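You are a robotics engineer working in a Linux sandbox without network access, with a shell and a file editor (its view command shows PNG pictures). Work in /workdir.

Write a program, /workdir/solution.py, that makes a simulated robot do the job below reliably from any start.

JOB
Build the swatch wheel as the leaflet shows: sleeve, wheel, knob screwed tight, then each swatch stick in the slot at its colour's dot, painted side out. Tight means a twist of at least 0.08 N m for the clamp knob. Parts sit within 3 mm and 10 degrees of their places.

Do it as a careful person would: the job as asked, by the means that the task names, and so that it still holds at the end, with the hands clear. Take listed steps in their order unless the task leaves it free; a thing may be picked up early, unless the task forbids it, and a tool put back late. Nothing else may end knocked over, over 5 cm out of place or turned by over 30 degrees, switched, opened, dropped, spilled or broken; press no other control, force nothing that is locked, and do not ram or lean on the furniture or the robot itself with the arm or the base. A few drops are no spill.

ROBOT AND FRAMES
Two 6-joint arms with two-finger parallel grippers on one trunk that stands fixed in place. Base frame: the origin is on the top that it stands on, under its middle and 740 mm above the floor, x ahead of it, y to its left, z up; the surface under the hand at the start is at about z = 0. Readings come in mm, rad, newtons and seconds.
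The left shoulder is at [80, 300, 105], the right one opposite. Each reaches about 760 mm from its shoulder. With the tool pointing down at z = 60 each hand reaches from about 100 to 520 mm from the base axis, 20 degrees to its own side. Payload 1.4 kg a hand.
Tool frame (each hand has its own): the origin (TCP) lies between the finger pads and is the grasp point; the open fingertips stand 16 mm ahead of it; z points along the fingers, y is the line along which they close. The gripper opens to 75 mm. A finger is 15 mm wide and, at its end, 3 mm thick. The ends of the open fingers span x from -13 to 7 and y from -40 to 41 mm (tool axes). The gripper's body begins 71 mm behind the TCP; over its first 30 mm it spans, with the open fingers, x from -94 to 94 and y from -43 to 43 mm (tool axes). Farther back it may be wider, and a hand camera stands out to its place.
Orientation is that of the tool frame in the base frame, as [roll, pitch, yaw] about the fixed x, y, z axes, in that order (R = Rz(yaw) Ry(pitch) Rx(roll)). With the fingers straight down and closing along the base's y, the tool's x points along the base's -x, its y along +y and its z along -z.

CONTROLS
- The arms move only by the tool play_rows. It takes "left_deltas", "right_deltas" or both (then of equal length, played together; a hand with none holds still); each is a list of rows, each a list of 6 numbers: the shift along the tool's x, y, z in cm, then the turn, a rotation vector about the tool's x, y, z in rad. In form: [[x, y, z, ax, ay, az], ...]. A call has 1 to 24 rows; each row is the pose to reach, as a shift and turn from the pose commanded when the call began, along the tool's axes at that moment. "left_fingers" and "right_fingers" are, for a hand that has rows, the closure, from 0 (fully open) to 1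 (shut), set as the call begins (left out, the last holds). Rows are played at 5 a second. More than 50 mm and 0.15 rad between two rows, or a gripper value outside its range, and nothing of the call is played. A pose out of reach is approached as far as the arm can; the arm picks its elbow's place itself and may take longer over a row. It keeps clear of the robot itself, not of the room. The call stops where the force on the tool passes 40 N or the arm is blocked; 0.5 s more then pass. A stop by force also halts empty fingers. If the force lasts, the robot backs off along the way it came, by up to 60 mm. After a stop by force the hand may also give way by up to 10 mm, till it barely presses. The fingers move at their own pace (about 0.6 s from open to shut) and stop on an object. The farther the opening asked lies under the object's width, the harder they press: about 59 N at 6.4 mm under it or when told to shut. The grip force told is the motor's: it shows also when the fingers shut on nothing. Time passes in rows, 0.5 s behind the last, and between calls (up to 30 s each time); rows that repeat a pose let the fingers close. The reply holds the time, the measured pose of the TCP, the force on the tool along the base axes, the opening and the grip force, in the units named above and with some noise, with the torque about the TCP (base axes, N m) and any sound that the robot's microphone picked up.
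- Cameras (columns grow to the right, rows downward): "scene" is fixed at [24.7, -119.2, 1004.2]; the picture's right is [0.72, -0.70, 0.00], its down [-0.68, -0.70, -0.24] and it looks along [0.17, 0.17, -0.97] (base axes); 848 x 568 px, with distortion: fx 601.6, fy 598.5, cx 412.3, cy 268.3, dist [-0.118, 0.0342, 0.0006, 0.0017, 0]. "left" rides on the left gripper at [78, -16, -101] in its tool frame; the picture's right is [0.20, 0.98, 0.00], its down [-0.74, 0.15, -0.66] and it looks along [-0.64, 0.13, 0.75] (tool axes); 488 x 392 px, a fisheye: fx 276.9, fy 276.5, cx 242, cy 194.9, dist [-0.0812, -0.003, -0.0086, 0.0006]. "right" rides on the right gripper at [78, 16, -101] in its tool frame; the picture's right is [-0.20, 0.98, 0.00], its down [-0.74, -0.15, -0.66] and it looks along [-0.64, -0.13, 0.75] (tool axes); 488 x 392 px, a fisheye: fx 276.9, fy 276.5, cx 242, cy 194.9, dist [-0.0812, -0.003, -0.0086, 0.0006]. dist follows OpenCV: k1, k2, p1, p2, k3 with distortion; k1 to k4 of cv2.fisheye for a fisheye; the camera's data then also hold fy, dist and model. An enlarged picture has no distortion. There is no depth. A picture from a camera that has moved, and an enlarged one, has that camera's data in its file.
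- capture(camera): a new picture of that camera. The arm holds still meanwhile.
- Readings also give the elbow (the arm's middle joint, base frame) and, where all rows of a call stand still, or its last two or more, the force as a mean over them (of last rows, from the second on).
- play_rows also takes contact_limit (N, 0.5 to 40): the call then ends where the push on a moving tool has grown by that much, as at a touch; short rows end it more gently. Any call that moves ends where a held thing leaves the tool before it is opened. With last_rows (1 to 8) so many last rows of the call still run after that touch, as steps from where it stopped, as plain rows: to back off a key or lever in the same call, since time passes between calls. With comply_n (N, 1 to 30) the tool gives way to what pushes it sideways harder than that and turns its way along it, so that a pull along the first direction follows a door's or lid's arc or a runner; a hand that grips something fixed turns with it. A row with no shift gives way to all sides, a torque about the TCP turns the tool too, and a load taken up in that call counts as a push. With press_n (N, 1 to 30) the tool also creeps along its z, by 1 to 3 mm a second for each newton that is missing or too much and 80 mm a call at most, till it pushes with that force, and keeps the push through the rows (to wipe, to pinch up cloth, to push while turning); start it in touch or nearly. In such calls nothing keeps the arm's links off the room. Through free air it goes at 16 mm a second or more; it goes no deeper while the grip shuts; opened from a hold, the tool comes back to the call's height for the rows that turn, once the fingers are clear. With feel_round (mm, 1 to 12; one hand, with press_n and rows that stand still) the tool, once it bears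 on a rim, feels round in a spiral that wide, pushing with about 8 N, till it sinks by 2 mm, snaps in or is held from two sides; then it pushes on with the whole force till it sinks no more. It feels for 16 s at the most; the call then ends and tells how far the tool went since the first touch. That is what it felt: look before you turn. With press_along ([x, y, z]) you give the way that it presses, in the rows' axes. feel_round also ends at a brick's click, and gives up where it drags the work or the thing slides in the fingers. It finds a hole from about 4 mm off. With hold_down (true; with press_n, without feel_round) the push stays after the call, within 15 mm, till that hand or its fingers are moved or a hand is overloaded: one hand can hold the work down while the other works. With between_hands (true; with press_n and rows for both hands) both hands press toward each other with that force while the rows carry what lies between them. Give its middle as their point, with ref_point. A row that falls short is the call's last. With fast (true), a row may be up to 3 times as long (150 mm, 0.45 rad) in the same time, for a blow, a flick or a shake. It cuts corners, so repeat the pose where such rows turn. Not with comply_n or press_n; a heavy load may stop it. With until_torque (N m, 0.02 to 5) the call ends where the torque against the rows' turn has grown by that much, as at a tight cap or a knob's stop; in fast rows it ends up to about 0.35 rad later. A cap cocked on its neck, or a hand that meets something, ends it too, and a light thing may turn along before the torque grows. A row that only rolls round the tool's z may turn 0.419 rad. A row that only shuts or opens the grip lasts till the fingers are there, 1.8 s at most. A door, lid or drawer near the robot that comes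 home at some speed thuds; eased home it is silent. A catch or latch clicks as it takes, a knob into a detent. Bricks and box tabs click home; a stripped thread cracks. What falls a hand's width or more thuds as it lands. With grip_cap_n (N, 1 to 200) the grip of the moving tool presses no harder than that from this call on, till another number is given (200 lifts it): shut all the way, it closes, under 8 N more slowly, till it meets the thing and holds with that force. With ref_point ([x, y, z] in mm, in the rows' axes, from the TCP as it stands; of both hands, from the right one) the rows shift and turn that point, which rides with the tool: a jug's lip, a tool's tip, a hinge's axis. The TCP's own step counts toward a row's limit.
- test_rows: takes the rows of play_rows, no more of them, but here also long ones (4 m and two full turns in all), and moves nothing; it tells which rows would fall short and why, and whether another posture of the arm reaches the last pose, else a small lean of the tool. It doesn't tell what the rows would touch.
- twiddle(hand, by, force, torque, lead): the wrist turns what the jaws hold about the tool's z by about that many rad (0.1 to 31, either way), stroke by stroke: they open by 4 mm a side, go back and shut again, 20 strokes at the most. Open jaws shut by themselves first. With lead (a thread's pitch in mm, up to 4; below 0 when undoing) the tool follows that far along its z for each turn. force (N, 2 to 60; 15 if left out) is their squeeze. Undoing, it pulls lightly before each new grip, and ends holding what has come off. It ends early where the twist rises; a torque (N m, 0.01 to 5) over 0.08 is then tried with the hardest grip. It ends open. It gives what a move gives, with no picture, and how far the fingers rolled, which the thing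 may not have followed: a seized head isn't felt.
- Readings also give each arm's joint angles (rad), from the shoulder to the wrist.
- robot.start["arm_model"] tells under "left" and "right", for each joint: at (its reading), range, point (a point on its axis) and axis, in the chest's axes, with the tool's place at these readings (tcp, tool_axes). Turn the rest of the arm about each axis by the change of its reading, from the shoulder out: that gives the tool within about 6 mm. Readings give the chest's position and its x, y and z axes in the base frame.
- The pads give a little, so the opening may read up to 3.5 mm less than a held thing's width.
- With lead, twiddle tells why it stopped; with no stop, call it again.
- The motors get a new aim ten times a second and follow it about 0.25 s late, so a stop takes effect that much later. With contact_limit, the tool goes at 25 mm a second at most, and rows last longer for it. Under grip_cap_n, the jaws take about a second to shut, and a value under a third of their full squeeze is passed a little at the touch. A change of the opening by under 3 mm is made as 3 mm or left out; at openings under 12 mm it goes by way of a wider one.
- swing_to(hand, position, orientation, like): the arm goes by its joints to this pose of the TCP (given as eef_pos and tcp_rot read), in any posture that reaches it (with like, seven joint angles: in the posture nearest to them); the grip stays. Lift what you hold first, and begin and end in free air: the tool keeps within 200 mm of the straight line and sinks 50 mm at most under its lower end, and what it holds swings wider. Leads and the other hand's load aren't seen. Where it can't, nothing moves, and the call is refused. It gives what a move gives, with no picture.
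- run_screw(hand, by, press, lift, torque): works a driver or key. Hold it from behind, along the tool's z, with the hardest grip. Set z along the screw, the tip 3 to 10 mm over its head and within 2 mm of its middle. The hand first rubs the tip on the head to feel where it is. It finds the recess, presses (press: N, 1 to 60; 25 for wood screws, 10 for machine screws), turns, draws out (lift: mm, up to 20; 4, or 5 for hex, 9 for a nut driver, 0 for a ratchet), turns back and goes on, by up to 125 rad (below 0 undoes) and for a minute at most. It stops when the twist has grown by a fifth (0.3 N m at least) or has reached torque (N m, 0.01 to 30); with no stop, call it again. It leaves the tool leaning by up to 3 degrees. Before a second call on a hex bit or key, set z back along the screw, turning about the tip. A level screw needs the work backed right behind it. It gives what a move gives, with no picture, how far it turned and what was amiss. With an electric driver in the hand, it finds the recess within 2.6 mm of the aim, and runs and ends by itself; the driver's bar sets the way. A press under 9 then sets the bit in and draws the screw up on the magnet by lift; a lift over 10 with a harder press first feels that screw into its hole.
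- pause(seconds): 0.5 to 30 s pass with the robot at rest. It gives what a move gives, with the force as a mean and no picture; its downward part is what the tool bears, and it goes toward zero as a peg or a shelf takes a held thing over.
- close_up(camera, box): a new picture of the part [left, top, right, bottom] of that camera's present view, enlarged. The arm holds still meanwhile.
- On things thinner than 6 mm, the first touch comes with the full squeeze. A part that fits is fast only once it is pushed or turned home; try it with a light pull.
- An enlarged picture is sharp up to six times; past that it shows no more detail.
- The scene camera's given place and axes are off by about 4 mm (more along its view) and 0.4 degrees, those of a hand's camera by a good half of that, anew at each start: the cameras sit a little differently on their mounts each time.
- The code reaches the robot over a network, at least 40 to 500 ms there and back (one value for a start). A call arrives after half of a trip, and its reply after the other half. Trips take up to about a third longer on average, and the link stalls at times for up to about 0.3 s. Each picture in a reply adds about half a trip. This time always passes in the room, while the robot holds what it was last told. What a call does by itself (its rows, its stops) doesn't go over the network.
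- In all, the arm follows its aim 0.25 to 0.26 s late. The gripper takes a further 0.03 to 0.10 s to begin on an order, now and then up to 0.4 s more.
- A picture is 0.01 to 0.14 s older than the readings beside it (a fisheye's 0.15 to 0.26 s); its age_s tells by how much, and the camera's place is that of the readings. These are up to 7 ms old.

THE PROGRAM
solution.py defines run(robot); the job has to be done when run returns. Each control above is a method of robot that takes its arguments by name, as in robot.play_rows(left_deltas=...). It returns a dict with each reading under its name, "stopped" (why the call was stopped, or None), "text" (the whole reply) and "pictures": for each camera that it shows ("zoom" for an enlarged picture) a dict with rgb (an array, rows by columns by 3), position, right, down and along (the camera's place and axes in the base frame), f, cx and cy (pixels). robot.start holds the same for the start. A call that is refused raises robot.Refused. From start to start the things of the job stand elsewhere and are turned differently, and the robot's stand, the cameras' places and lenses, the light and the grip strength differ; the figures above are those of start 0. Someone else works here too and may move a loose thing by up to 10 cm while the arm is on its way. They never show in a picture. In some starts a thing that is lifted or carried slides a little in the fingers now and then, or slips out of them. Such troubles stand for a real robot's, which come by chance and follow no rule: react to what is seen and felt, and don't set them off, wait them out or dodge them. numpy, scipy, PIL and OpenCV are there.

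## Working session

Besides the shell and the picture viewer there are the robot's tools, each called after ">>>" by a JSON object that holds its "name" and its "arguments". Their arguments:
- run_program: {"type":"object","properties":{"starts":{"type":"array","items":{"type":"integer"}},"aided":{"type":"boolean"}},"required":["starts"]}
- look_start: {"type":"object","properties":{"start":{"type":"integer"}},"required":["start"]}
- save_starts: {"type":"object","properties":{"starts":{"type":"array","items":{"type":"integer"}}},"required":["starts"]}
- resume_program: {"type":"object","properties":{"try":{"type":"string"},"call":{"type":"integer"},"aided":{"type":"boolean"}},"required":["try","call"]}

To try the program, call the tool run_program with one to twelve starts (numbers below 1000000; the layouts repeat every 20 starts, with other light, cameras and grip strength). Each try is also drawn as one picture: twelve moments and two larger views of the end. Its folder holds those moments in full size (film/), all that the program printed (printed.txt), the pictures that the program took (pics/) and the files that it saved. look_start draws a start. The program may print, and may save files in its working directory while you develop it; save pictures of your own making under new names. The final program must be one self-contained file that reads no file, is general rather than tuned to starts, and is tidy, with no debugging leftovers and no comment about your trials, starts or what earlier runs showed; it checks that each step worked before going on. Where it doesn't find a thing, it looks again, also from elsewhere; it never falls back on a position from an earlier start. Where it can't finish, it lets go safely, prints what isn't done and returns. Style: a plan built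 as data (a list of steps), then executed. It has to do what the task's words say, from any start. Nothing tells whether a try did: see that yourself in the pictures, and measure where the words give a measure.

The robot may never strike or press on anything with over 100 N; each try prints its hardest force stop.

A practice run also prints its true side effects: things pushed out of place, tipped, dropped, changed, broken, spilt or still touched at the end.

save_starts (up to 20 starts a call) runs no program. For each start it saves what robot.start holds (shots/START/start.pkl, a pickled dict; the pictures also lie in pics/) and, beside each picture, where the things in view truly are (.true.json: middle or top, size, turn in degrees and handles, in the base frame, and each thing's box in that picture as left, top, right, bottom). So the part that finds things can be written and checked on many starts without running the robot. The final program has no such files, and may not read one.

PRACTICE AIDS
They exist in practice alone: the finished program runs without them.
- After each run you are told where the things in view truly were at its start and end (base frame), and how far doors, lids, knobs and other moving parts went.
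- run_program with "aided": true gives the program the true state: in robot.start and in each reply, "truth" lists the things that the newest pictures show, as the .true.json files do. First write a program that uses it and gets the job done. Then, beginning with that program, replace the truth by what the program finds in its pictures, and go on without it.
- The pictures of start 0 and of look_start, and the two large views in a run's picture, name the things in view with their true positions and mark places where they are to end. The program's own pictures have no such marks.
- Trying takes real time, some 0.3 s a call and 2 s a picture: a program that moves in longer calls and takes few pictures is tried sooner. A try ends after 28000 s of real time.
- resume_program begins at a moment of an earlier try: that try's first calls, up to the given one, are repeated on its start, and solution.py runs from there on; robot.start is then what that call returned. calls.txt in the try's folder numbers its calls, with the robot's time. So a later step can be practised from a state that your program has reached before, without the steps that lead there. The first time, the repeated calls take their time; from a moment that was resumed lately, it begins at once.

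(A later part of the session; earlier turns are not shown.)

```bash
cd /workdir && sed -n 420,860p solution.py
```

```text
        roll = np.arctan2(local[..., 1, 0], local[..., 1, 1])
        upper, fore, hand = self.lengths
        r, h = np.hypot(x, y) - self.offset - hand * np.sin(pitch), z - hand * np.cos(pitch)
        cosine = (r * r + h * h - upper ** 2 - fore ** 2) / (2 * upper * fore)
        elbow = np.arccos(np.where(np.abs(cosine) < 1, cosine, stretched))
        shoulder = np.arctan2(r, h) - np.arctan2(fore * np.sin(elbow), upper + fore * np.cos(elbow))
        return np.stack([heading, shoulder, elbow, pitch - shoulder - elbow, sway, roll], -1)

    def screws(self, angles):
        links = self.links(angles)
        return (np.stack([link[..., :3, 3] for link in links], -2),
                np.stack([link[..., :3, axis] for link, axis in zip(links, self.AXES)], -2), links[-1])

    def sag(self, angles):
        """How far the links bend under their own weight, as joint angles."""
        points, axes, last = self.screws(angles)
        centres = [points[..., 1:3, :].mean(-2), points[..., 2:4, :].mean(-2), points[..., 4, :],
                   (last @ self.flange @ shift(0, 0, -110))[..., :3, 3]]
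        torque = 0
        for mass, centre, joints in zip(self.MASSES, centres, (2, 3, 4, 6)):
            moment = (np.cross(centre[..., None, :] - points, -9.81e-3 * mass * Z) * axes).sum(-1)
            torque = torque + moment * (np.arange(6) < joints)
        return self.FLEX * torque

    def bent(self, angles):
        return angles + self.errors + self.sag(angles)

    def margin(self, angles):
        room = np.minimum(angles - self.limits[:, 0], self.limits[:, 1] - angles)
        return np.nan_to_num(room.min(-1), nan=-1.0)

    def columns(self):
        points, axes, _ = self.screws(self.bent(self.angles))
        return adjoint(self.parent.pose) @ np.c_[np.cross(points, axes), axes].T

    def nudge(self, step):
        self.errors = self.errors + step
        self.local = self.forward(self.bent(self.angles))


# ------------------------------------------------------------------------------------------ vision

TONE = np.array([[1 / 3, 1.4, -0.7], [1 / 3, -1.4, -0.7], [1 / 3, 0, 1.4]])  # brightness and two hues


def tone(rgb):
    return np.log(np.asarray(rgb, float) + 15) @ TONE


def contrast(change, outside, colour):
    """The strength of a change of tone, counted in full where it leads away from the colour."""
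    away = tone(outside) - tone(colour)
    away[..., 0] -= np.clip(away[..., 0], -0.25, 0.25)
    return 0.75 * np.maximum((change * unit(away)).sum(-1), 0) + 0.25 * norm(change, axis=-1)


def showing(edges, eye):
    """Which edge samples show to one eye or to each of many."""
    a, b = (eye @ edges[:, k].T > (edges[:, k] * edges[:, 0]).sum(1) for k in (3, 4))
    return a != b


def hidden(eye, points, bodies):
    result = np.zeros(len(points), bool)
    for body in bodies:
        back = inv(body.pose)
        start, ends = apply(back, eye[None])[0], apply(back, points)
        for solid in body.shape.solids:
            result |= solid.hides(start, ends, body.halo)
    return result


class Lens:
    """The projection of a picture, from points in its camera's frame."""

    def __init__(self, picture):
        self.size = np.array(picture["rgb"].shape[1::-1])
        self.focal = np.array([picture["f"], picture.get("fy", picture["f"])])
        self.middle = np.array([picture["cx"], picture["cy"]])
        self.fisheye = picture["dist"] if picture.get("model") == "fisheye" else None

    def pixels(self, points):
        across, depth = points[..., :2], points[..., 2:]
        if self.fisheye is None:
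            return across / np.maximum(depth, 1e-3) * self.focal + self.middle
        radius = norm(across, axis=-1, keepdims=True) + 1e-9
        angle = np.minimum(np.arctan2(radius, depth), 1.4)
        bend = np.polyval([*self.fisheye[::-1], 1], angle * angle)
        return across * (angle * bend / radius) * self.focal + self.middle

    def inside(self, pixels, border=3):
        framed = ((pixels > border) & (pixels < self.size - 1 - border)).all(-1)
        if self.fisheye is None:
            return framed
        return framed & (norm(pixels - self.middle, axis=-1) < self.size[0] / 2 - border)


class View(Lens):
    """A picture from a camera, with the bodies that may hide each other in it."""

    def __init__(self, picture, camera, bodies, cast):
        super().__init__(picture)
        self.rgb = (picture["rgb"] / cast).astype(np.float32)
        self.camera, self.bodies, self.blurred = camera, bodies, {}
        self.shown, self.missed = set(), set()  # the bodies found, and those in plain sight that were not
        self.free = np.ones(self.rgb.shape[:2], np.uint8)

    def colours(self, pixels, blur=1.0):
        blur = round(blur * 4) / 4
        if blur not in self.blurred:
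            self.blurred[blur] = cv2.GaussianBlur(self.rgb, (0, 0), blur)
        places = np.clip(pixels, -9, 9999).reshape(-1, 2).astype(np.float32)
        rows = np.pad(places, ((0, 1000 - len(places) % 1000), (0, 0))).reshape(-1, 1000, 2)
        values = cv2.remap(self.blurred[blur], rows, None, cv2.INTER_LINEAR, borderMode=cv2.BORDER_REPLICATE)
        return values.reshape(-1, 3)[:len(places)].reshape(pixels.shape[:-1] + (3,))

    def colours_at(self, points):
        return self.colours(self.pixels(apply(inv(self.camera.pose), points)))

    def visible(self, body, pose):
        """The edge samples in sight of a body that has this pose in the camera's frame."""
        eye = inv(pose)[:3, 3]
        edges = body.shape.edges[showing(body.shape.edges, eye)]
        edges = edges[self.inside(self.pixels(apply(pose, edges[:, 0])))]
        for solid in body.shape.solids:
            edges = edges[~solid.hides(eye, edges[:, 0])]
        others = [other for other in self.bodies if other is not body and other.known]
        return edges[~hidden(self.camera.pose[:3, 3], apply(body.pose, edges[:, 0]), others)]

    def extent(self, body):
        """About how many pixels of a body's edges are in sight."""
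        pose = inv(self.camera.pose) @ body.pose
        pixels = self.pixels(apply(pose, self.visible(body, pose)[:, 0]))
        return 8 * len(np.unique(pixels // 8, axis=0))

    def exposes(self, body):
        """Whether a good part of a body should be in sight."""
        pose = inv(self.camera.pose) @ body.pose
        return len(self.visible(body, pose)) > 0.45 * showing(body.shape.edges, inv(pose)[:3, 3]).sum()

    def normals(self, points, tangents, outward):
        """The pixels of edge points, and the outward normals of the edges there."""
        pixels = self.pixels(points)
        ahead = unit(self.pixels(points + 0.1 * tangents) - pixels)
        side = np.sign((np.cross(points, tangents) * outward).sum(-1, keepdims=True))
        return pixels, side * ahead[..., ::-1] * (-1, 1)

    def score(self, poses, edges, gap, whole=False):
        """How well the edges, at each of many poses, part their colour from another one (0 to 1).

        For a whole outline, an edge counts only as far as one that faces the other way is there too.
        """
        scores = []
        for batch in np.array_split(poses, 1 + len(poses) * len(edges) // 300000):
            shown = showing(edges, seen_from(batch, np.zeros(3)))
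            i, k = np.nonzero(shown)
            turned = edges[k, :3] @ np.swapaxes(batch[i, :3, :3], 1, 2)
            pixels, normals = self.normals(turned[:, 0] + batch[i, :3, 3], turned[:, 1], turned[:, 2])
            inner, outer = (self.colours(pixels + s * gap * normals, max(1, gap / 3)) for s in (-1, 1))
            strength = contrast(tone(outer) - tone(inner), outer, edges[k, 5])
            likeness = 1 / (1 + (((tone(inner) - tone(edges[k, 5])) / (0.9, 0.4, 0.4)) ** 2).sum(1))
            column, row = np.clip(pixels, 0, self.size - 1).astype(int).T
            merit = strength / (strength + 0.15) * likeness * self.inside(pixels) * self.free[row, column]
            total, *lopsided = (np.bincount(i, merit * weight, len(batch)) for weight in (1, *normals.T))
            scores.append((total - whole * np.hypot(*lopsided)) / (shown.sum(1) + 1))
        return np.concatenate(scores)

    def trace(self, pose, edges, span):
        """Looks across each edge for up to span pixels. Gives the places found, normals and weights."""
        pixels, normals = self.normals(apply(pose, edges[:, 0]), *(edges[:, k] @ pose[:3, :3].T for k in (1, 2)))
        step = max(0.5, span / 8)
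        offsets = np.arange(-int(span / step) - 2, int(span / step) + 3) * step
        lines = pixels[:, None] + offsets[:, None] * normals[:, None]
        aside = (normals[:, ::-1] * (-1.5, 1.5))[:, None]
        blur = max(0.75, step)
        colours = sum(self.colours(lines + s * aside, blur) for s in (-1, 0, 1)) / 3
        change = (colours[:, 2:] - colours[:, :-2]) / (colours.mean(1, keepdims=True) + 15) @ TONE
        outside = self.colours(lines[:, 1:-1] + 2 * blur * normals[:, None], blur)
        strength = contrast(change, outside, edges[:, None, 5])[:, 1:-1]
        size = norm(change, axis=-1)
        strength *= (size[:, 1:-1] >= size[:, :-2]) & (size[:, 1:-1] > size[:, 2:])
        rows, best = np.arange(len(edges)), np.argmax(strength * np.exp(-(offsets[2:-2] / span) ** 2), 1)
        a, b, c = (size[rows, best + k] for k in range(3))
        found = offsets[best + 2] + step * np.clip((a - c) / np.minimum(2 * (a - 2 * b + c), -1e-6), -0.5, 0.5)
        return pixels + found[:, None] * normals, normals, np.clip(strength[rows, best] / 0.04, 0, 1) ** 2

    def slopes(self, pose, edges, normals):
        """How many pixels each edge moves outward with each part of a twist of the body."""
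        steps = spread(0.01, 0.01)
        moved = self.pixels(apply(pose @ twist(np.diag(steps)), edges[:, 0]))
        return ((moved - self.pixels(apply(pose, edges[:, 0]))) * normals).sum(-1).T / steps

    def fit(self, body, guess, prior, within=None):
        """Fits a body's pose. Gives the twist from the guess, its covariance and the share of edges found."""
        edges, offset = self.visible(body, guess), np.zeros(6)
        expected = len(edges)
        if expected < 12:
            return offset, prior, 0.0
        root = np.linalg.cholesky(prior if within is None else inv(inv(prior) + inv(within)))
        random = np.random.default_rng(0)
        doubt = np.percentile(norm(self.slopes(guess, edges, self.trace(guess, edges, 2)[1]) @ root, axis=1), 80)
        width = 1.6
        while doubt * width > 2.5:
            tries = offset + width * random.normal(size=(1200, 6)) @ root.T
            tries[0] = offset
            scores = self.score(guess @ twist(tries), edges[::1 + len(edges) // 90],
                                np.clip(doubt * width / 3, 1.5, 7))
            offset = tries[np.argmax(scores - 0.004 * ((tries @ inv(root).T) ** 2).sum(1))]
            width /= 2.5
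        stiffness = np.pad(inv(prior), (0, 1))
        stiffness[6, 6] = 1 / 0.5 ** 2
        state = np.r_[offset, 0.0]  # the seventh unknown lets the whole outline swell
        for span in (np.clip(3 * doubt, 3, 6), 3, 2):
            edges = self.visible(body, guess @ twist(state[:6]))
            if len(edges) < 12:
                return np.zeros(6), prior, 0.0
            found, normals, weights = self.trace(guess @ twist(state[:6]), edges, span)
            slopes = np.c_[self.slopes(guess @ twist(state[:6]), edges, normals), np.ones(len(edges))]
            for reach in span * np.array([0.7, 0.5, 0.4]):
                pixels = self.pixels(apply(guess @ twist(state[:6]), edges[:, 0]))
                misses = ((pixels - found) * normals).sum(1) + state[6]
                trust = weights / (1 + (misses / reach) ** 2) ** 2
                trust *= min(1, 60 / (trust.sum() + 1e-9)) / 0.6 ** 2
                information = slopes.T @ (slopes * trust[:, None]) + stiffness
                state -= np.linalg.solve(information, slopes.T @ (trust * misses) + stiffness @ state)
        return state[:6], inv(information)[:6, :6], weights @ (np.abs(misses) < 1.2) / max(len(edges), 0.8 * expected)

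    def match(self, body, within=None):
        """Fits a body near its believed place. Gives the worth of the fit, and the correction that it brings."""
        jacobian = body.freedom[:, None] * adjoint(inv(body.pose)) @ (body.jacobian() - self.camera.jacobian())
        ray = np.r_[seen_from(body.pose, self.camera.pose[:3, 3]), 0, 0, 0] * body.misfit[3]
        prior = jacobian @ body.belief.covariance @ jacobian.T + np.outer(ray, ray) + scatter(body.misfit)
        step, posterior, share = self.fit(body, inv(self.camera.pose) @ body.pose, prior, within)
        return share - step @ inv(prior) @ step / 100, (jacobian, prior, step, posterior)

    def observe(self, body, least=0.45, within=None):
        """Looks for a body near its believed place and, if it is there, corrects the belief."""
        worth, correction = self.match(body, within)
        if worth >= least:
            body.belief.correct(*correction)
            self.shown.add(body)
        elif self.exposes(body):
            self.missed.add(body)
        return worth >= least

    def observe_moved(self, body, *doubts):
        """Looks for a body once more, with these doubts (node, deviations) added."""
        before = body.belief.covariance.copy()
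        for node, deviations in doubts:
            node.doubt(deviations)
        if not self.observe(body, 0.6):
            body.belief.covariance = before

    def blank(self, bodies):
        """Leaves what these bodies cover, and nothing else, out of the scores."""
        self.free[:] = 1
        for body in bodies:
            for solid in body.shape.solids:
                points = apply(inv(self.camera.pose) @ body.pose, solid.points)
                if points[:, 2].min() > 10:
                    outline = cv2.convexHull(self.pixels(points).astype(np.int32))
                    cv2.fillConvexPoly(self.free, outline, 0)

    def search(self, body, places, coarseness, whole=False):
        """The best of many places for a body, and its score. They lie about coarseness mm apart."""
        poses = inv(self.camera.pose) @ places
        centres = apply(poses, body.shape.centre[None])[:, 0]
        order = np.nonzero(self.inside(self.pixels(centres), -100 * (body.shape.radius > 200)))[0]
        if not len(order):
            return None, 0.0
        gap = np.clip(0.7 * coarseness * self.focal[0] / np.median(norm(centres[order], axis=1)), 1.5, 7)
        edges = np.random.default_rng(0).permutation(body.shape.edges)
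        while True:
            count = max(12, 1200000 // len(order))
            scores = self.score(poses[order], edges[:count], gap, whole)
            if count >= len(edges):
                return places[order[np.argmax(scores)]], scores.max()
            order = order[np.argsort(-scores)[:len(order) // 12]]


def follow_slide(views, part):
    """If a part in a hand fits badly in one of the views, tries it at every slide between the pads."""
    worths = [view.match(part)[0] for view in views]
    if min(worths, default=1) > 0.7:
        return
    x, z, swivel = grid(*[np.linspace(-1, 1, count) for count in (19, 19, 31)])
    slides = shift(13.5 * x, 0, 13.5 * z) @ spin(1, 30 * DEG * swivel) @ part.local
    scores = -0.025 * (x ** 2 + z ** 2 + swivel ** 2)
    for view in views:
        tool = inv(view.camera.pose) @ part.parent.pose
        edges = view.visible(part, tool @ part.local)
        scores += view.score(tool @ slides, edges[::1 + len(edges) // 60], 2)
    before = part.local, part.belief.covariance.copy()
    part.local = slides[np.argmax(scores)]
    part.doubt(part.grip.slip(1, 2), inv(part.local))
    if sum(view.match(part)[0] for view in views) < sum(worths) + 0.1:
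        part.local, part.belief.covariance = before


# --------------------------------------------------------------------------------------------- arm

class Drag:
    """How far each motor rests behind its command: a bias from the load, plus friction either way."""

    FRICTION = np.array([5, 8, 9.5, 7, 6.5, 5.5]) * 1e-3
    PRIOR = np.diag([4e-3, 2e-3]) ** 2
    SCATTER = 2e-3

    def __init__(self):
        self.state, self.covariance = np.c_[np.zeros(6), self.FRICTION], np.tile(self.PRIOR, (6, 1, 1))
        self.bias, self.friction = self.state.T

    def fade(self, keep):
        self.covariance = keep ** 2 * self.covariance + (1 - keep ** 2) * self.PRIOR
        self.friction += (1 - keep) * 0.3 * (self.FRICTION - self.friction)

    def learn(self, senses, gaps):
        """Takes in the gaps left by joints that have turned in these senses (1, -1, or 0 for none)."""
        slopes = np.c_[np.abs(senses), senses]
        shared = np.einsum("jab,jb->ja", self.covariance, slopes)
        gain = shared / ((slopes * shared).sum(1, keepdims=True) + self.SCATTER ** 2)
        self.state += gain * np.clip(gaps - (slopes * self.state).sum(1), -0.02, 0.02)[:, None]
        self.covariance -= gain[:, :, None] * shared[:, None]


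class Arm:
    """One arm. Poses given to it are true ones; it makes up for its errors, friction and backlash."""

    SLACK = spread(0.7, 0.15)  # what the model of the joints leaves unexplained
    BACKLASH = np.array([3, 1, 0.9, 1.2, 3, 3]) * 1e-3  # how far each link trails its motor
    SUBSETS = np.stack(grid(*[(0, 1)] * 6), 1)
    RADII = np.array([75, 75, 75, 75, 125, 85, 85, 40, 45])
    FULL_WIDTH = 75.0

    def __init__(self, robot, belief, side, readings):
        self.robot, self.belief, self.side, self.readings = robot, belief, side, readings
        start, picture = robot.start, robot.start["pictures"][side]
        self.chain = Chain(belief, start["arm_model"][side], np.array(start["chest position"]))
        self.tool = Node(belief, self.chain, np.eye(4), self.SLACK)
        self.mount = inv(self.tool_reading(start)) @ self.camera_reading(picture)
        self.camera = Node(belief, self.tool, self.mount, spread(2, 0.25))
        self.lens, self.cast = Lens(picture), np.ones(3)
        self.fingers = [Body(belief, "finger", finger_shape(s), self.tool) for s in (-1, 1)]
        self.palm = Body(belief, "palm", palm_shape(-np.sign(self.mount[1, 3])), self.tool, np.eye(4))
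        self.drag, self.sent, self.held, self.opening = Drag(), None, None, self.FULL_WIDTH
        self.barred = []  # joint angles that it has lately failed to reach
        self.take_readings(start)

    def tool_reading(self, reply):
        return frame(reply[f"{self.side}_eef_pos"], Rotation.from_euler("xyz", reply[f"{self.side}_tcp_rot"]))

    @staticmethod
    def camera_reading(picture):
        axes = np.c_[picture["right"], picture["down"], picture["along"]]
        return frame(picture["position"], Rotation.from_matrix(axes))

    @property
    def angles(self):
        return self.chain.angles

    @property
    def width(self):
        return self.readings[f"{self.side}_width"]

    @property
    def bodies(self):
        return [*self.fingers, self.palm] + ([self.held] if self.held else [])

    @property
    def origin(self):
        """The joint command that rows start from, as far as it is known."""
        return self.motors if self.sent is None else self.sent

    def follow(self, reading, commands=()):
        """Takes in a reading of the tool's pose, reached by these commands. The links trail the motors."""
        self.motors, angles = self.chain.inverse(inv(self.chain.root) @ reading, 1.0), self.angles
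        loose = self.drag.friction + self.BACKLASH + 3 * Drag.SCATTER
        for command in commands:
            angles = np.clip(angles, command - self.drag.bias - loose, command - self.drag.bias + loose)
        angles = np.clip(angles, self.motors - self.BACKLASH, self.motors + self.BACKLASH)
        keep = np.exp(-norm(angles - self.angles) / 0.4 - 0.01)
        self.tool.local = twist(keep * untwist(self.tool.local))
        self.belief.fade(self.tool, keep, self.SLACK * np.sqrt(1 - keep ** 2))
        self.drag.fade(keep)
        self.chain.angles = angles
        self.chain.nudge(0)

    def take_readings(self, reply, commands=()):
        self.follow(self.tool_reading(reply), commands)
        self.readings.update(reply)
        for side, finger in zip((-1, 1), self.fingers):
            finger.attach(self.tool, shift(0, side * self.width / 2), spread((0.1, 0.3, 0.1), 0.02))

    def call(self, control, commands=(), **arguments):
        try:
            reply = getattr(self.robot, control)(**arguments)
        except self.robot.Refused as refusal:
            raise Setback(f"{control} was refused: {refusal}") from refusal
        if "clock" in reply:
            self.take_readings(reply, () if reply["stopped"] else commands)
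        return reply

    def aim(self, tools):
        """The joint angles at which the tool truly has these poses."""
        angles = self.chain.inverse(inv(self.chain.parent.pose) @ tools @ inv(self.tool.local)) - self.chain.errors
        return angles - self.chain.sag(angles)

    def tools(self, angles):
        """The true poses of the tool at these joint angles."""
        return self.chain.parent.pose @ self.chain.forward(self.chain.bent(angles)) @ self.tool.local

    def spheres(self, angles):
        """The middles of the spheres, from upper arm to hand, that the robot keeps from its other arm's."""
        *joints, last = self.chain.links(angles)
        shoulder, elbow, wrist, neck = (joint[..., :3, 3] for joint in joints[1:])
        limb = [(2 * shoulder + elbow) / 3, (shoulder + 2 * elbow) / 3, elbow, (elbow + wrist) / 2, wrist, neck]
        hand = apply(last @ self.chain.flange, np.array([(-44, 0, -80), (0, 0, 0), self.mount[:3, 3]]))
        return apply(self.chain.root, np.concatenate([np.stack(limb, -2), hand], -2))

    def reluctance(self, angles):
        """A cost for joint angles near those that are barred."""
        return sum(8 * np.exp(-(norm(np.nan_to_num(angles) - bar, axis=-1) / 0.5) ** 2) for bar in self.barred)

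    def within_limits(self, angles):
        return np.clip(angles, self.chain.limits[:, 0] + DEG, self.chain.limits[:, 1] - DEG)

    def play(self, commands, opening=None, **options):
        """Plays rows through these joint commands."""
        if opening is not None:
            self.opening = opening
        commands = np.vstack([self.origin, self.within_limits(commands)])
        counts = 1 + (row_lengths(self.chain.forward(commands)) / 1.08).astype(int)
        commands = np.vstack([np.linspace(a, b, n + 1)[1:] for a, b, n in zip(commands, commands[1:], counts)])
        for angles in np.array_split(commands, 1 + (len(commands) - 1) // 24):
            rows = untwist(inv(self.chain.forward(self.origin)) @ self.chain.forward(angles)) / (10, 10, 10, 1, 1, 1)
            reply = self.call("play_rows", angles, **options, **{
                f"{self.side}_deltas": rows.tolist(), f"{self.side}_fingers": 1 - self.opening / self.FULL_WIDTH})
            if reply["stopped"] or "out of reach" in reply["text"]:
                self.sent = None
                self.barred += [] if reply["stopped"] else [commands[-1]]
                raise Stop(f"the {self.side} arm: {reply['stopped'] or 'a row fell short'}")
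```

```bash
cd /workdir && sed -n 860,1260p solution.py
```

```text
                raise Stop(f"the {self.side} arm: {reply['stopped'] or 'a row fell short'}")
            if self.sent is not None:
                self.sent = angles[-1]

    def regain_command(self):
        """After a stop the commanded pose is not known; in free air a swing on the spot sets it anew."""
        if self.sent is None:
            angles = self.within_limits(self.motors)
            pose = self.chain.root @ self.chain.forward(angles)
            self.call("swing_to", hand=self.side, position=pose[:3, 3].tolist(),
                      like=list(self.readings[f"{self.side}_joint angles"]),
                      orientation=Rotation.from_matrix(pose[:3, :3]).as_euler("xyz").tolist())
            self.sent = angles

    def set_fingers(self, opening, rows=4, **options):
        """Opens or shuts the fingers with the arm's joints eased."""
        here = self.motors if self.sent is None else self.angles + self.drag.bias
        self.play(np.tile(here, (rows, 1)), opening, **options)

    def steer(self, path, free, **options):
        """Takes the links through these angles. In free air it learns the drag on the joints."""
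        path, before = self.within_limits(path), self.angles
        ahead = path[np.minimum(np.arange(len(path)) + 2, len(path) - 1)]
        meant = np.array(list(accumulate(np.diff(ahead, axis=0, prepend=[before]) / 0.001,
                                         lambda sense, step: np.clip(sense + step, -1, 1), initial=0))[1:])
        self.play(path + self.drag.bias + meant * (self.drag.friction + self.BACKLASH), **options)
        if free and self.sent is not None:
            moved = np.abs(self.angles - before) > 0.0007
            senses = np.where(moved, np.sign(self.angles - before), np.trunc(meant[-1]))
            self.drag.learn(senses, self.sent - self.motors + ~moved * senses * Drag.SCATTER)

    def glide(self, goal, step=5.0, free=True):
        """Moves straight to a pose, or as far toward it as the arm reaches, step mm a row."""
        way = untwist(inv(self.tool.pose) @ goal)
        count = int(max(2, np.ceil(norm(way[:3]) / step), np.ceil(norm(way[3:]) / 0.05)))
        path = self.aim(self.tool.pose @ twist(way * np.linspace(0, 1, count + 1)[1:, None]))
        path = path[np.minimum.accumulate(self.chain.margin(path)) > -8 * DEG]
        if len(path):
            self.steer(path, free)

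    def trim(self, goal, point, tolerance):
        """Nears a pose with only those joints that gain more at a point of the tool than they scatter."""
        centre = shift(*apply(self.tool.pose, point[None])[0])
        scales = spread((1, 1, 2.5), (2, 2, 3))
        miss = untwist(inv(centre) @ goal @ inv(self.tool.pose) @ centre) / scales
        slopes = adjoint(inv(centre)) @ self.chain.columns() / scales[:, None] * self.SUBSETS[:, None]
        steps = (self.within_limits(self.angles + np.linalg.pinv(slopes) @ miss) - self.angles) * self.SUBSETS
        left = np.einsum("sij,sj->si", slopes, steps) - miss
        costs = (left ** 2).sum(1) + Drag.SCATTER ** 2 * (slopes ** 2).sum((1, 2))
        if costs[0] - costs.min() < tolerance ** 2:
            return False
        self.steer(self.angles + np.linspace(0, steps[np.argmin(costs)], 3)[1:], True)
        return True

    def settle(self, goal, point, tolerance, tries=5):
        """Comes to a pose, judged at a point of the tool, until a further try promises too little."""
        if norm(untwist(inv(self.tool.pose) @ goal) / spread(5, 3)) > 1:
            self.glide(goal)
        for _ in range(tries):
            if not self.trim(goal, point, tolerance):
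                break

    def nodded(self, angles, drop):
        """These angles with the shoulder alone turned so that the hand sinks by drop."""
        return angles + np.eye(6)[1] * drop / (norm(self.chain.forward(angles)[:2, 3]) - self.chain.offset)

# ------------------------------------------------------------------------------------------- parts

STEEP = (-110, -90, -70, -56, -48, 62, 70, 78, 90, 110, 125)  # the tilts that reach a part lying on its side


class Grip(namedtuple("Grip", "pose width opening cost")):
    """A way to hold a part; the pose is the tool's, in the part's frame."""

    def slip(self, mm, degrees):
        """The deviations of a part that slides and swivels between the pads. A flat face stays flat on them."""
        rocking = degrees * (0.15 if self.width < 6 else 0.5)
        return spread((mm, 0.1 * mm, mm), (rocking, degrees, rocking))


class Seat(namedtuple("Seat", "parent local depth mouth")):
    """A place for a part. The part is free from depth above it, and fits closely from mouth down."""

    def pose(self, height=0.0):
        return self.parent.pose @ self.local @ shift(0, 0, height)


def grips(yaws, tilts, liked, tips, width, opening, cost=0.0, pad=8.0):
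    """Grips from above, with the fingertips at a height and the last pad mm of them round the axis."""
    return [Grip(shift(0, 0, tips + pad * np.cos(tilt * DEG) + 6 * abs(np.sin(tilt * DEG)))
                 @ pointing(yaw * DEG, tilt * DEG) @ shift(0, 0, pad - 16), width, opening,
                 cost + ((tilt - liked) / 50) ** 2) for yaw in yaws for tilt in tilts]


class Part(Body):
    """A loose part. Its spins are the turns that leave it as it is."""

    loft = 15.0  # how high over the mouth of a seat it is held to be measured

    def __init__(self, belief, name, shape, ways, spins=turns(360), play=spread((0.5, 0.5, 1), 2)):
        super().__init__(belief, name, shape)
        self.grips, self.spins, self.play = ways, spins, play
        self.grip = self.seat = None
        self.haunts = []  # the seat that it has last been in, and the one that it is bound for
        self.freedom[5] = len(spins) == 1

    @property
    def sunk(self):
        """How far the part has to rise to be free of any seat."""
        places = [(seat, seen_from(seat.pose(), self.pose[:3, 3])) for seat in self.haunts
                  if seat.depth and seat.parent.known]
        return max([0.0] + [seat.depth - place[2] for seat, place in places if norm(place[:2]) < 10])

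    @property
    def up(self):
        """The direction from which a hand comes: along the part's axis, unless it lies on its side."""
        return self.pose[:3, 2] if self.pose[2, 2] > 0.25 else Z

    def rest(self, seat, spun=np.eye(4)):
        self.seat, self.haunts = seat, [seat]
        deviations = self.play if seat.depth else spread((2, 2, 0.2), (0.3, 0.3, 3))
        self.attach(seat.parent, seat.local @ spun, deviations, shift(0, 0, 5))

    def forget(self):
        self.parent = self.local = self.seat = None

    def nudge(self, step):
        super().nudge(step * self.freedom)


class Stick(Part):
    """A swatch stick. It is held by the faces of its head, or by the edges of its shank when it lies flat."""

    loft = 50.0  # in sight over its neighbours

    def __init__(self, belief, colour):
        ways = grips((90, 270), range(-16, 41, 8), 16, 47, 3, 22, pad=14)
        for tilt in STEEP:
            pad = (1.6 - 6 * np.cos(tilt * DEG)) / abs(np.sin(tilt * DEG))
            for tips, cost in ((24, 3.0), (3, 9.0)):
                ways += grips((0, 180), [tilt], tilt, tips, 11, 24, cost, pad)
        super().__init__(belief, colour, stick_shape(PAINTS[colour]), ways, play=spread(0.5, (2.5, 4, 1.5)))
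        self.misfit[5] = 3 * DEG  # its outline tells little of a turn about its length

    @property
    def halo(self):
        """In a slot it may lean any way at any time."""
        return 3.5 if self.seat else 0.0


def make_parts(belief):
    sleeve = grips([0], range(15, 50, 10), 30, 25, 20, 50) + grips([0], STEEP, 30, 28, 20, 50, 2.0, 6)
    knob = grips([0], range(8, 33, 8), 12, 3.5, 28, 56) + grips([0], STEEP, 12, 3.5, 28, 56, 2.0, 6)
    hub = [grip for tilts, cost in (((0, 8, 16, 24), 0.0), ((36, 48), 2.0))
           for grip in grips(range(0, 360, 15), tilts, 8, DISC_TOP + 3, 31, 60, cost)]
    parts = [Part(belief, "sleeve", sleeve_shape(), sleeve, turns(15)), Part(belief, "wheel", wheel_shape(), hub),
             Part(belief, "knob", knob_shape(), knob, turns(15), spread((0.5, 0.5, 2.5), 2)),
             *(Stick(belief, colour) for colour in PAINTS)]
    return {part.name: part for part in parts}


# ------------------------------------------------------------------------------------------- bench

class Bench:
    """The arms and the things before them: looking at them and moving clear of them."""

    MAST = np.vstack([circle(50, z, 12, 10) for z in range(0, 500, 30)])
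    ROOM = 40.0

    def __init__(self, robot):
        self.belief = belief = Belief()
        readings = {}  # the newest ones, whichever arm's call has brought them
        self.arms = {side: Arm(robot, belief, side, readings) for side in ("left", "right")}
        self.board, self.foot = Body(belief, "board", board_shape()), Body(belief, "foot", foot_shape())
        self.racks = [Body(belief, "rack", rack_shape(), self.board, place, spread(0.6, 0.15)) for place in RACKS]
        self.parts = make_parts(belief)
        self.wheel, self.sticks = self.parts["wheel"], [self.parts[colour] for colour in PAINTS]
        self.rack_seats = [Seat(rack, slot, RACK_TOP, RACK_TOP) for rack in self.racks for slot in RACK_SLOTS]
        self.wheel_seats = [Seat(self.wheel, slot, *[DISC_TOP - SLOT_FLOOR] * 2) for slot in WHEEL_SLOTS]
        self.things = [self.board, self.foot, *self.racks, *self.parts.values()]
        self.stand = np.vstack([self.MAST] + [circle(55, z, 12, *arm.chain.root[:2, 3])
                                              for arm in self.arms.values() for z in range(20, 180, 30)])
        self.leaflet = np.inf  # the x from which the leaflet leans back, once the board before it is found
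        self.setbacks, self.random = 0, np.random.default_rng(0)

    def other(self, arm):
        return next(other for other in self.arms.values() if other is not arm)

    def holder(self, part):
        return next((arm for arm in self.arms.values() if arm.held is part), None)

    @property
    def bodies(self):
        return [b for b in self.things[1:] if b.known] + [b for arm in self.arms.values() for b in arm.bodies[:3]]

    def lose(self, *bodies):
        """Gives up the places of these bodies. The hands keep clear of where they last were."""
        for thing in self.things:
            thing.last_points = thing.points
        for body in bodies:
            body.forget()

    def looseness(self, scale=1.0):
        """How far a touch may shift the foot, and turn the wheel in its play on the post."""
        doubts = [(self.foot, scale * spread((0.3, 0.3, 0), (0, 0, 0.15)))]
        if self.wheel.parent is self.foot:
            doubts.append((self.wheel, spread(0.1, (0.3, 0.3, 0.8 * scale))))
        return doubts

    def jostle(self, scale=1.0):
        for node, deviations in self.looseness(scale):
            node.doubt(deviations)

    def whim(self, shape):
        """Random costs that grow with the setbacks in a step, so that its tries differ."""
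        return 0.3 * min(max(self.setbacks - 1, 0), 3) * self.random.random(shape)

    # ------------------------------------------------------------------------------------- moving

    def obstacles(self, arm, without=(), other_hand=True):
        bodies = [b for b in self.things[1:] if b is not arm.held and b not in without]
        if other_hand:
            bodies += self.other(arm).bodies[:3]
        return np.vstack([self.stand] + [b.points for b in bodies])

    def clearance(self, arm, tools, points, width=None, loaded=True, ground=BOARD_TOP):
        """The room round a hand at each pose: to the points, the ground, and the leaflet."""
        width = arm.width if width is None else width
        pieces = [(shift(0, s * width / 2), f.shape) for s, f in zip((-1, 1), arm.fingers)]
        pieces += [(b.local, b.shape) for b in arm.bodies[2:3 + loaded]]
        floor = ground - 5 if self.foot.known else BOARD_TOP + POST_TOP
        room = np.full(len(tools), self.ROOM)
        for local, shape in pieces:
            poses = tools @ local
            for solid in shape.solids:
                x, _, z = np.moveaxis(apply(poses, solid.corners), -1, 0)
                room = np.minimum(room, np.minimum(z - floor, self.leaflet + 0.45 * z - x).min(1))
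                centres = apply(poses, solid.centre[None])[:, 0]
                squares = (centres ** 2).sum(1)[:, None] - 2 * centres @ points.T + (points ** 2).sum(1)
                i, k = np.nonzero(squares < (solid.radius + room.clip(0))[:, None] ** 2)
                np.minimum.at(room, i, solid.heights(seen_from(poses[i], points[k])).max(1, initial=-99))
        return room

    def arm_gap(self, arm, angles, other_angles):
        """The room between the arms, at each of the angles for the one and the worst for the other."""
        spheres = arm.spheres(angles)[..., None, :, None, :]
        apart = norm(spheres - self.other(arm).spheres(other_angles)[:, None], axis=-1)
        return (apart - arm.RADII[:, None] - arm.RADII).min((-1, -2, -3))

    def route(self, arm, start, goal, width):
        """Joint angles, row by row, that lead to a goal on the arch with the most room, or None."""
        t = np.linspace(0, 1, 33)
        progress = np.clip((t - 0.1) / 0.8, 0, 1)
        direct = start + (progress ** 2 * (3 - 2 * progress))[:, None] * (goal - start)
        rise, draw = (a[:, None] for a in grid((0, 30, 60, 100, 150), (0, 50, 110, -40)))
        arch = np.clip(np.minimum(t, 1 - t) / 0.25, 0, 1)
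        back = draw * np.sin(np.pi * progress)
        bows = shift(-back * np.cos(direct[:, 0]), -back * np.sin(direct[:, 0]), rise * arch)
        paths = arm.within_limits(arm.aim(bows @ arm.tools(direct)))
        paths = paths[np.isfinite(paths).all((1, 2))]
        tools = arm.tools(paths)
        room = self.clearance(arm, tools.reshape(-1, 4, 4), self.obstacles(arm), width).reshape(len(paths), -1)
        least = np.minimum(room[:, 1:], room[:, :-1])
        rows = row_lengths(tools) / np.clip(least / 30, 0.25, 1)
        cost = (rows * (1 + 6 * np.clip(1 - least / 30, 0, 2) ** 2)).sum(1)
        for gaps, enough in ((room, 6), (self.arm_gap(arm, paths, self.other(arm).angles[None]), 0)):
            cost[gaps.min(1) < np.minimum(enough, gaps[:, [0, -1]].min(1) - 0.7)] = np.inf
        best = np.argmin(cost)
        if not np.isfinite(cost[best]):
            return None
        clock = np.r_[0, np.cumsum(rows[best] + 1e-6)]
        times = np.linspace(0, clock[-1], int(clock[-1]) + 3)[1:]
        return np.stack([np.interp(times, clock, joint) for joint in paths[best].T], 1)

    def detour(self, arm, goal, width):
        """A route in two legs, by way of a pose in free air that is drawn by lot, or None."""
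        middles = arm.angles + self.random.random((200, 1)) * (goal - arm.angles)
        middles = arm.within_limits(middles + self.random.normal(0, 20 * DEG, middles.shape))
        free = self.clearance(arm, arm.tools(middles), self.obstacles(arm), width) > 30
        for middle in middles[free & (self.arm_gap(arm, middles, self.other(arm).angles[None]) > 0)][:50]:
            legs = [self.route(arm, a, b, width) for a, b in ((arm.angles, middle), (middle, goal))]
            if all(leg is not None for leg in legs):
                return np.vstack(legs)
        return None

    def travel(self, arm, tool, opening=None):
        arm.regain_command()
        goal, width = arm.aim(tool), max(arm.width, opening or 0)
        if arm.chain.margin(goal) < -6 * DEG:
            raise Setback(f"a pose is out of the {arm.side} arm's reach")
        path = self.route(arm, arm.angles, arm.within_limits(goal), width)
        if path is None:
            path = self.detour(arm, arm.within_limits(goal), width)
        if path is None:
            arm.barred.append(goal)
            raise Setback(f"there is no free way for the {arm.side} arm")
        arm.play(path + arm.drag.bias, opening)

    def park(self, arm):
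        outward = spin(2, np.sign(arm.chain.root[1, 3]) * 15 * DEG)
        rest = arm.chain.root @ outward @ shift(215, 0, 130) @ pointing(0, 25 * DEG)
        if norm((rest - arm.tool.pose)[:3, 3]) > 20:
            self.travel(arm, rest)

    # ------------------------------------------------------------------------------------ looking

    def viewpoint(self, arm, points, dislike, distances, other_angles):
        """The tool pose that shows these points best. dislike rates the directions to the eye.

        It keeps well away from the other arm, at each of the joint angles given for that.
        """
        yaw, tilt, distance, aside = grid(np.arange(0, 360, 15) * DEG, np.arange(10, 70, 8) * DEG,
                                          distances, np.array([-25, 0, 25]) * DEG)
        centre = points.mean(0)
        spot = arm.mount @ spin(0, 21 * DEG) @ spin(1, aside) @ shift(0, 0, distance)
        tools = shift(*centre) @ pointing(yaw, tilt) @ shift(*-spot[:, :3, 3].T)
        angles = arm.aim(tools)
        cameras = tools @ arm.mount
        framed = arm.lens.inside(arm.lens.pixels(apply(inv(cameras), points)), 12).mean(1)
        cost = (dislike(unit(cameras[:, :3, 3] - centre)) + distance / 600 + 3 * (1 - framed) + 0.1 * np.abs(aside)
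                + 0.03 * norm(angles - arm.angles, axis=1) + arm.reluctance(angles) + self.whim(len(tools)))
        order = np.nonzero((arm.chain.margin(angles) > 5 * DEG) & (self.arm_gap(arm, angles, other_angles) > 0))[0]
        order = order[self.clearance(arm, tools[order], self.obstacles(arm), arm.FULL_WIDTH) > 30]
        others = [b for b in self.bodies if b not in arm.bodies]
        best, lowest = None, np.inf
        for k in order[np.argsort(cost[order])][:80]:
            if cost[k] >= lowest:
                break
            blind = hidden(cameras[k, :3, 3], points, others)
            blind |= hidden(arm.camera.pose[:3, 3], apply(arm.tool.pose @ inv(tools[k]), points), arm.bodies)
            total = cost[k] + 2 * blind.mean()
            if total < lowest and self.route(arm, arm.angles, angles[k], arm.FULL_WIDTH) is not None:
                best, lowest = tools[k], total
        if best is None:
            raise Setback(f"there is no place for the {arm.side} hand to look from")
        return best

    def face(self, arm, points, dislike, distances=(190, 240, 300)):
        """Brings a hand's camera to where it sees the points, with the other hand out of the way."""
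        other = self.other(arm)
        self.park(other)
        tool = self.viewpoint(arm, points, dislike, distances, other.angles[None])
        self.travel(arm, tool, None if arm.held else arm.FULL_WIDTH)

    def look(self, arm, points=None, subject=None):
        """Takes a picture, enlarged round the points if any, and sets the belief by the landmarks in it."""
        if points is None:
            picture = arm.call("capture", camera=arm.side)["pictures"][arm.side]
        else:
            points = apply(inv(arm.camera.pose), points)
            pixels = np.clip(arm.lens.pixels(points), 0, arm.lens.size)
            side = max(np.ptp(pixels, axis=0).max() + 24, 125 * arm.lens.focal[0] / norm(points.mean(0)))
            side = min(side, arm.lens.size[1] - 2)
            low = np.clip((pixels.min(0) + pixels.max(0) - side) / 2, 0, arm.lens.size - side - 1)
            box = [int(v) for v in (*low, *(low + side))]
            picture = arm.call("close_up", camera=arm.side, box=box)["pictures"]["zoom"]
        arm.follow(arm.camera_reading(picture) @ inv(arm.mount))
        view = View(picture, arm.camera, self.bodies, arm.cast)
        landmarks = [b for b in (self.wheel, self.foot, *self.racks)
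                     if b.known and b is not subject and not self.holder(b)]
        for landmark in sorted(landmarks, key=view.extent, reverse=True):
            extent = view.extent(landmark)
            if extent > 60 and not view.observe(landmark, 0.55) and extent > 200:
                if not view.shown:
                    view.observe_moved(landmark, (arm.tool, 3 * arm.SLACK))
                if landmark not in view.shown and self.foot in (landmark, landmark.parent):
                    view.observe_moved(landmark, *self.looseness(8))
        return view


# ------------------------------------------------------------------------------------------- scout

def from_about(azimuth, elevation):
    """A dislike for the directions to the eye that stray from this one."""
    toward = (spin(2, azimuth * DEG) @ spin(1, -elevation * DEG))[:3, 0]
    return lambda eyes: 3 * (1 - eyes @ toward)


def lying(step, length, thickness):
    """The poses of a part on its side, with its middle over the origin."""
    return turns(step) @ shift(length / 2, 0, thickness / 2) @ spin(1, -90 * DEG)


def propped():
    """The poses, on the foot, of a wheel that leans on the post or has stuck on it."""
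    heading, tilt, aside = grid(np.arange(0, 360, 10) * DEG, np.arange(15, 76, 7) * DEG, (-24, -12, 0, 12, 24))
    slope = np.minimum(POST_TOP / np.sin(tilt), 2 * WHEEL_RADIUS)
    leaning = spin(2, heading) @ shift(5, aside, slope * np.sin(tilt)) @ spin(1, tilt) @ shift(slope - WHEEL_RADIUS)
    stuck = shift(0, 0, np.arange(POST_TOP, FOOT_TOP + SLEEVE_HEIGHT, -6))
    return (np.vstack([leaning, stuck])[:, None] @ turns(10)).reshape(-1, 4, 4)


NONE = np.zeros((0, 4, 4))
Stances = namedtuple("Stances", "step upright tumbled")  # how a thing may rest; the step of the search in mm
STANCES = {
    "board": Stances(12, turns(3, -90, 90), NONE), "foot": Stances(6, turns(15), NONE),
    "wheel": Stances(7, turns(10), NONE), "sleeve": Stances(3, turns(360), lying(15, 50, 21.8)),
    "knob": Stances(3, turns(360), lying(20, 18, 28.8)),
    **dict.fromkeys(PAINTS, Stances(5, NONE, np.vstack([lying(10, 74, 2.8) @ face for face in turns(180)])))}

LOOKOUTS = [  # hand, middle of the view, azimuth and elevation of the eye, what is looked for
```

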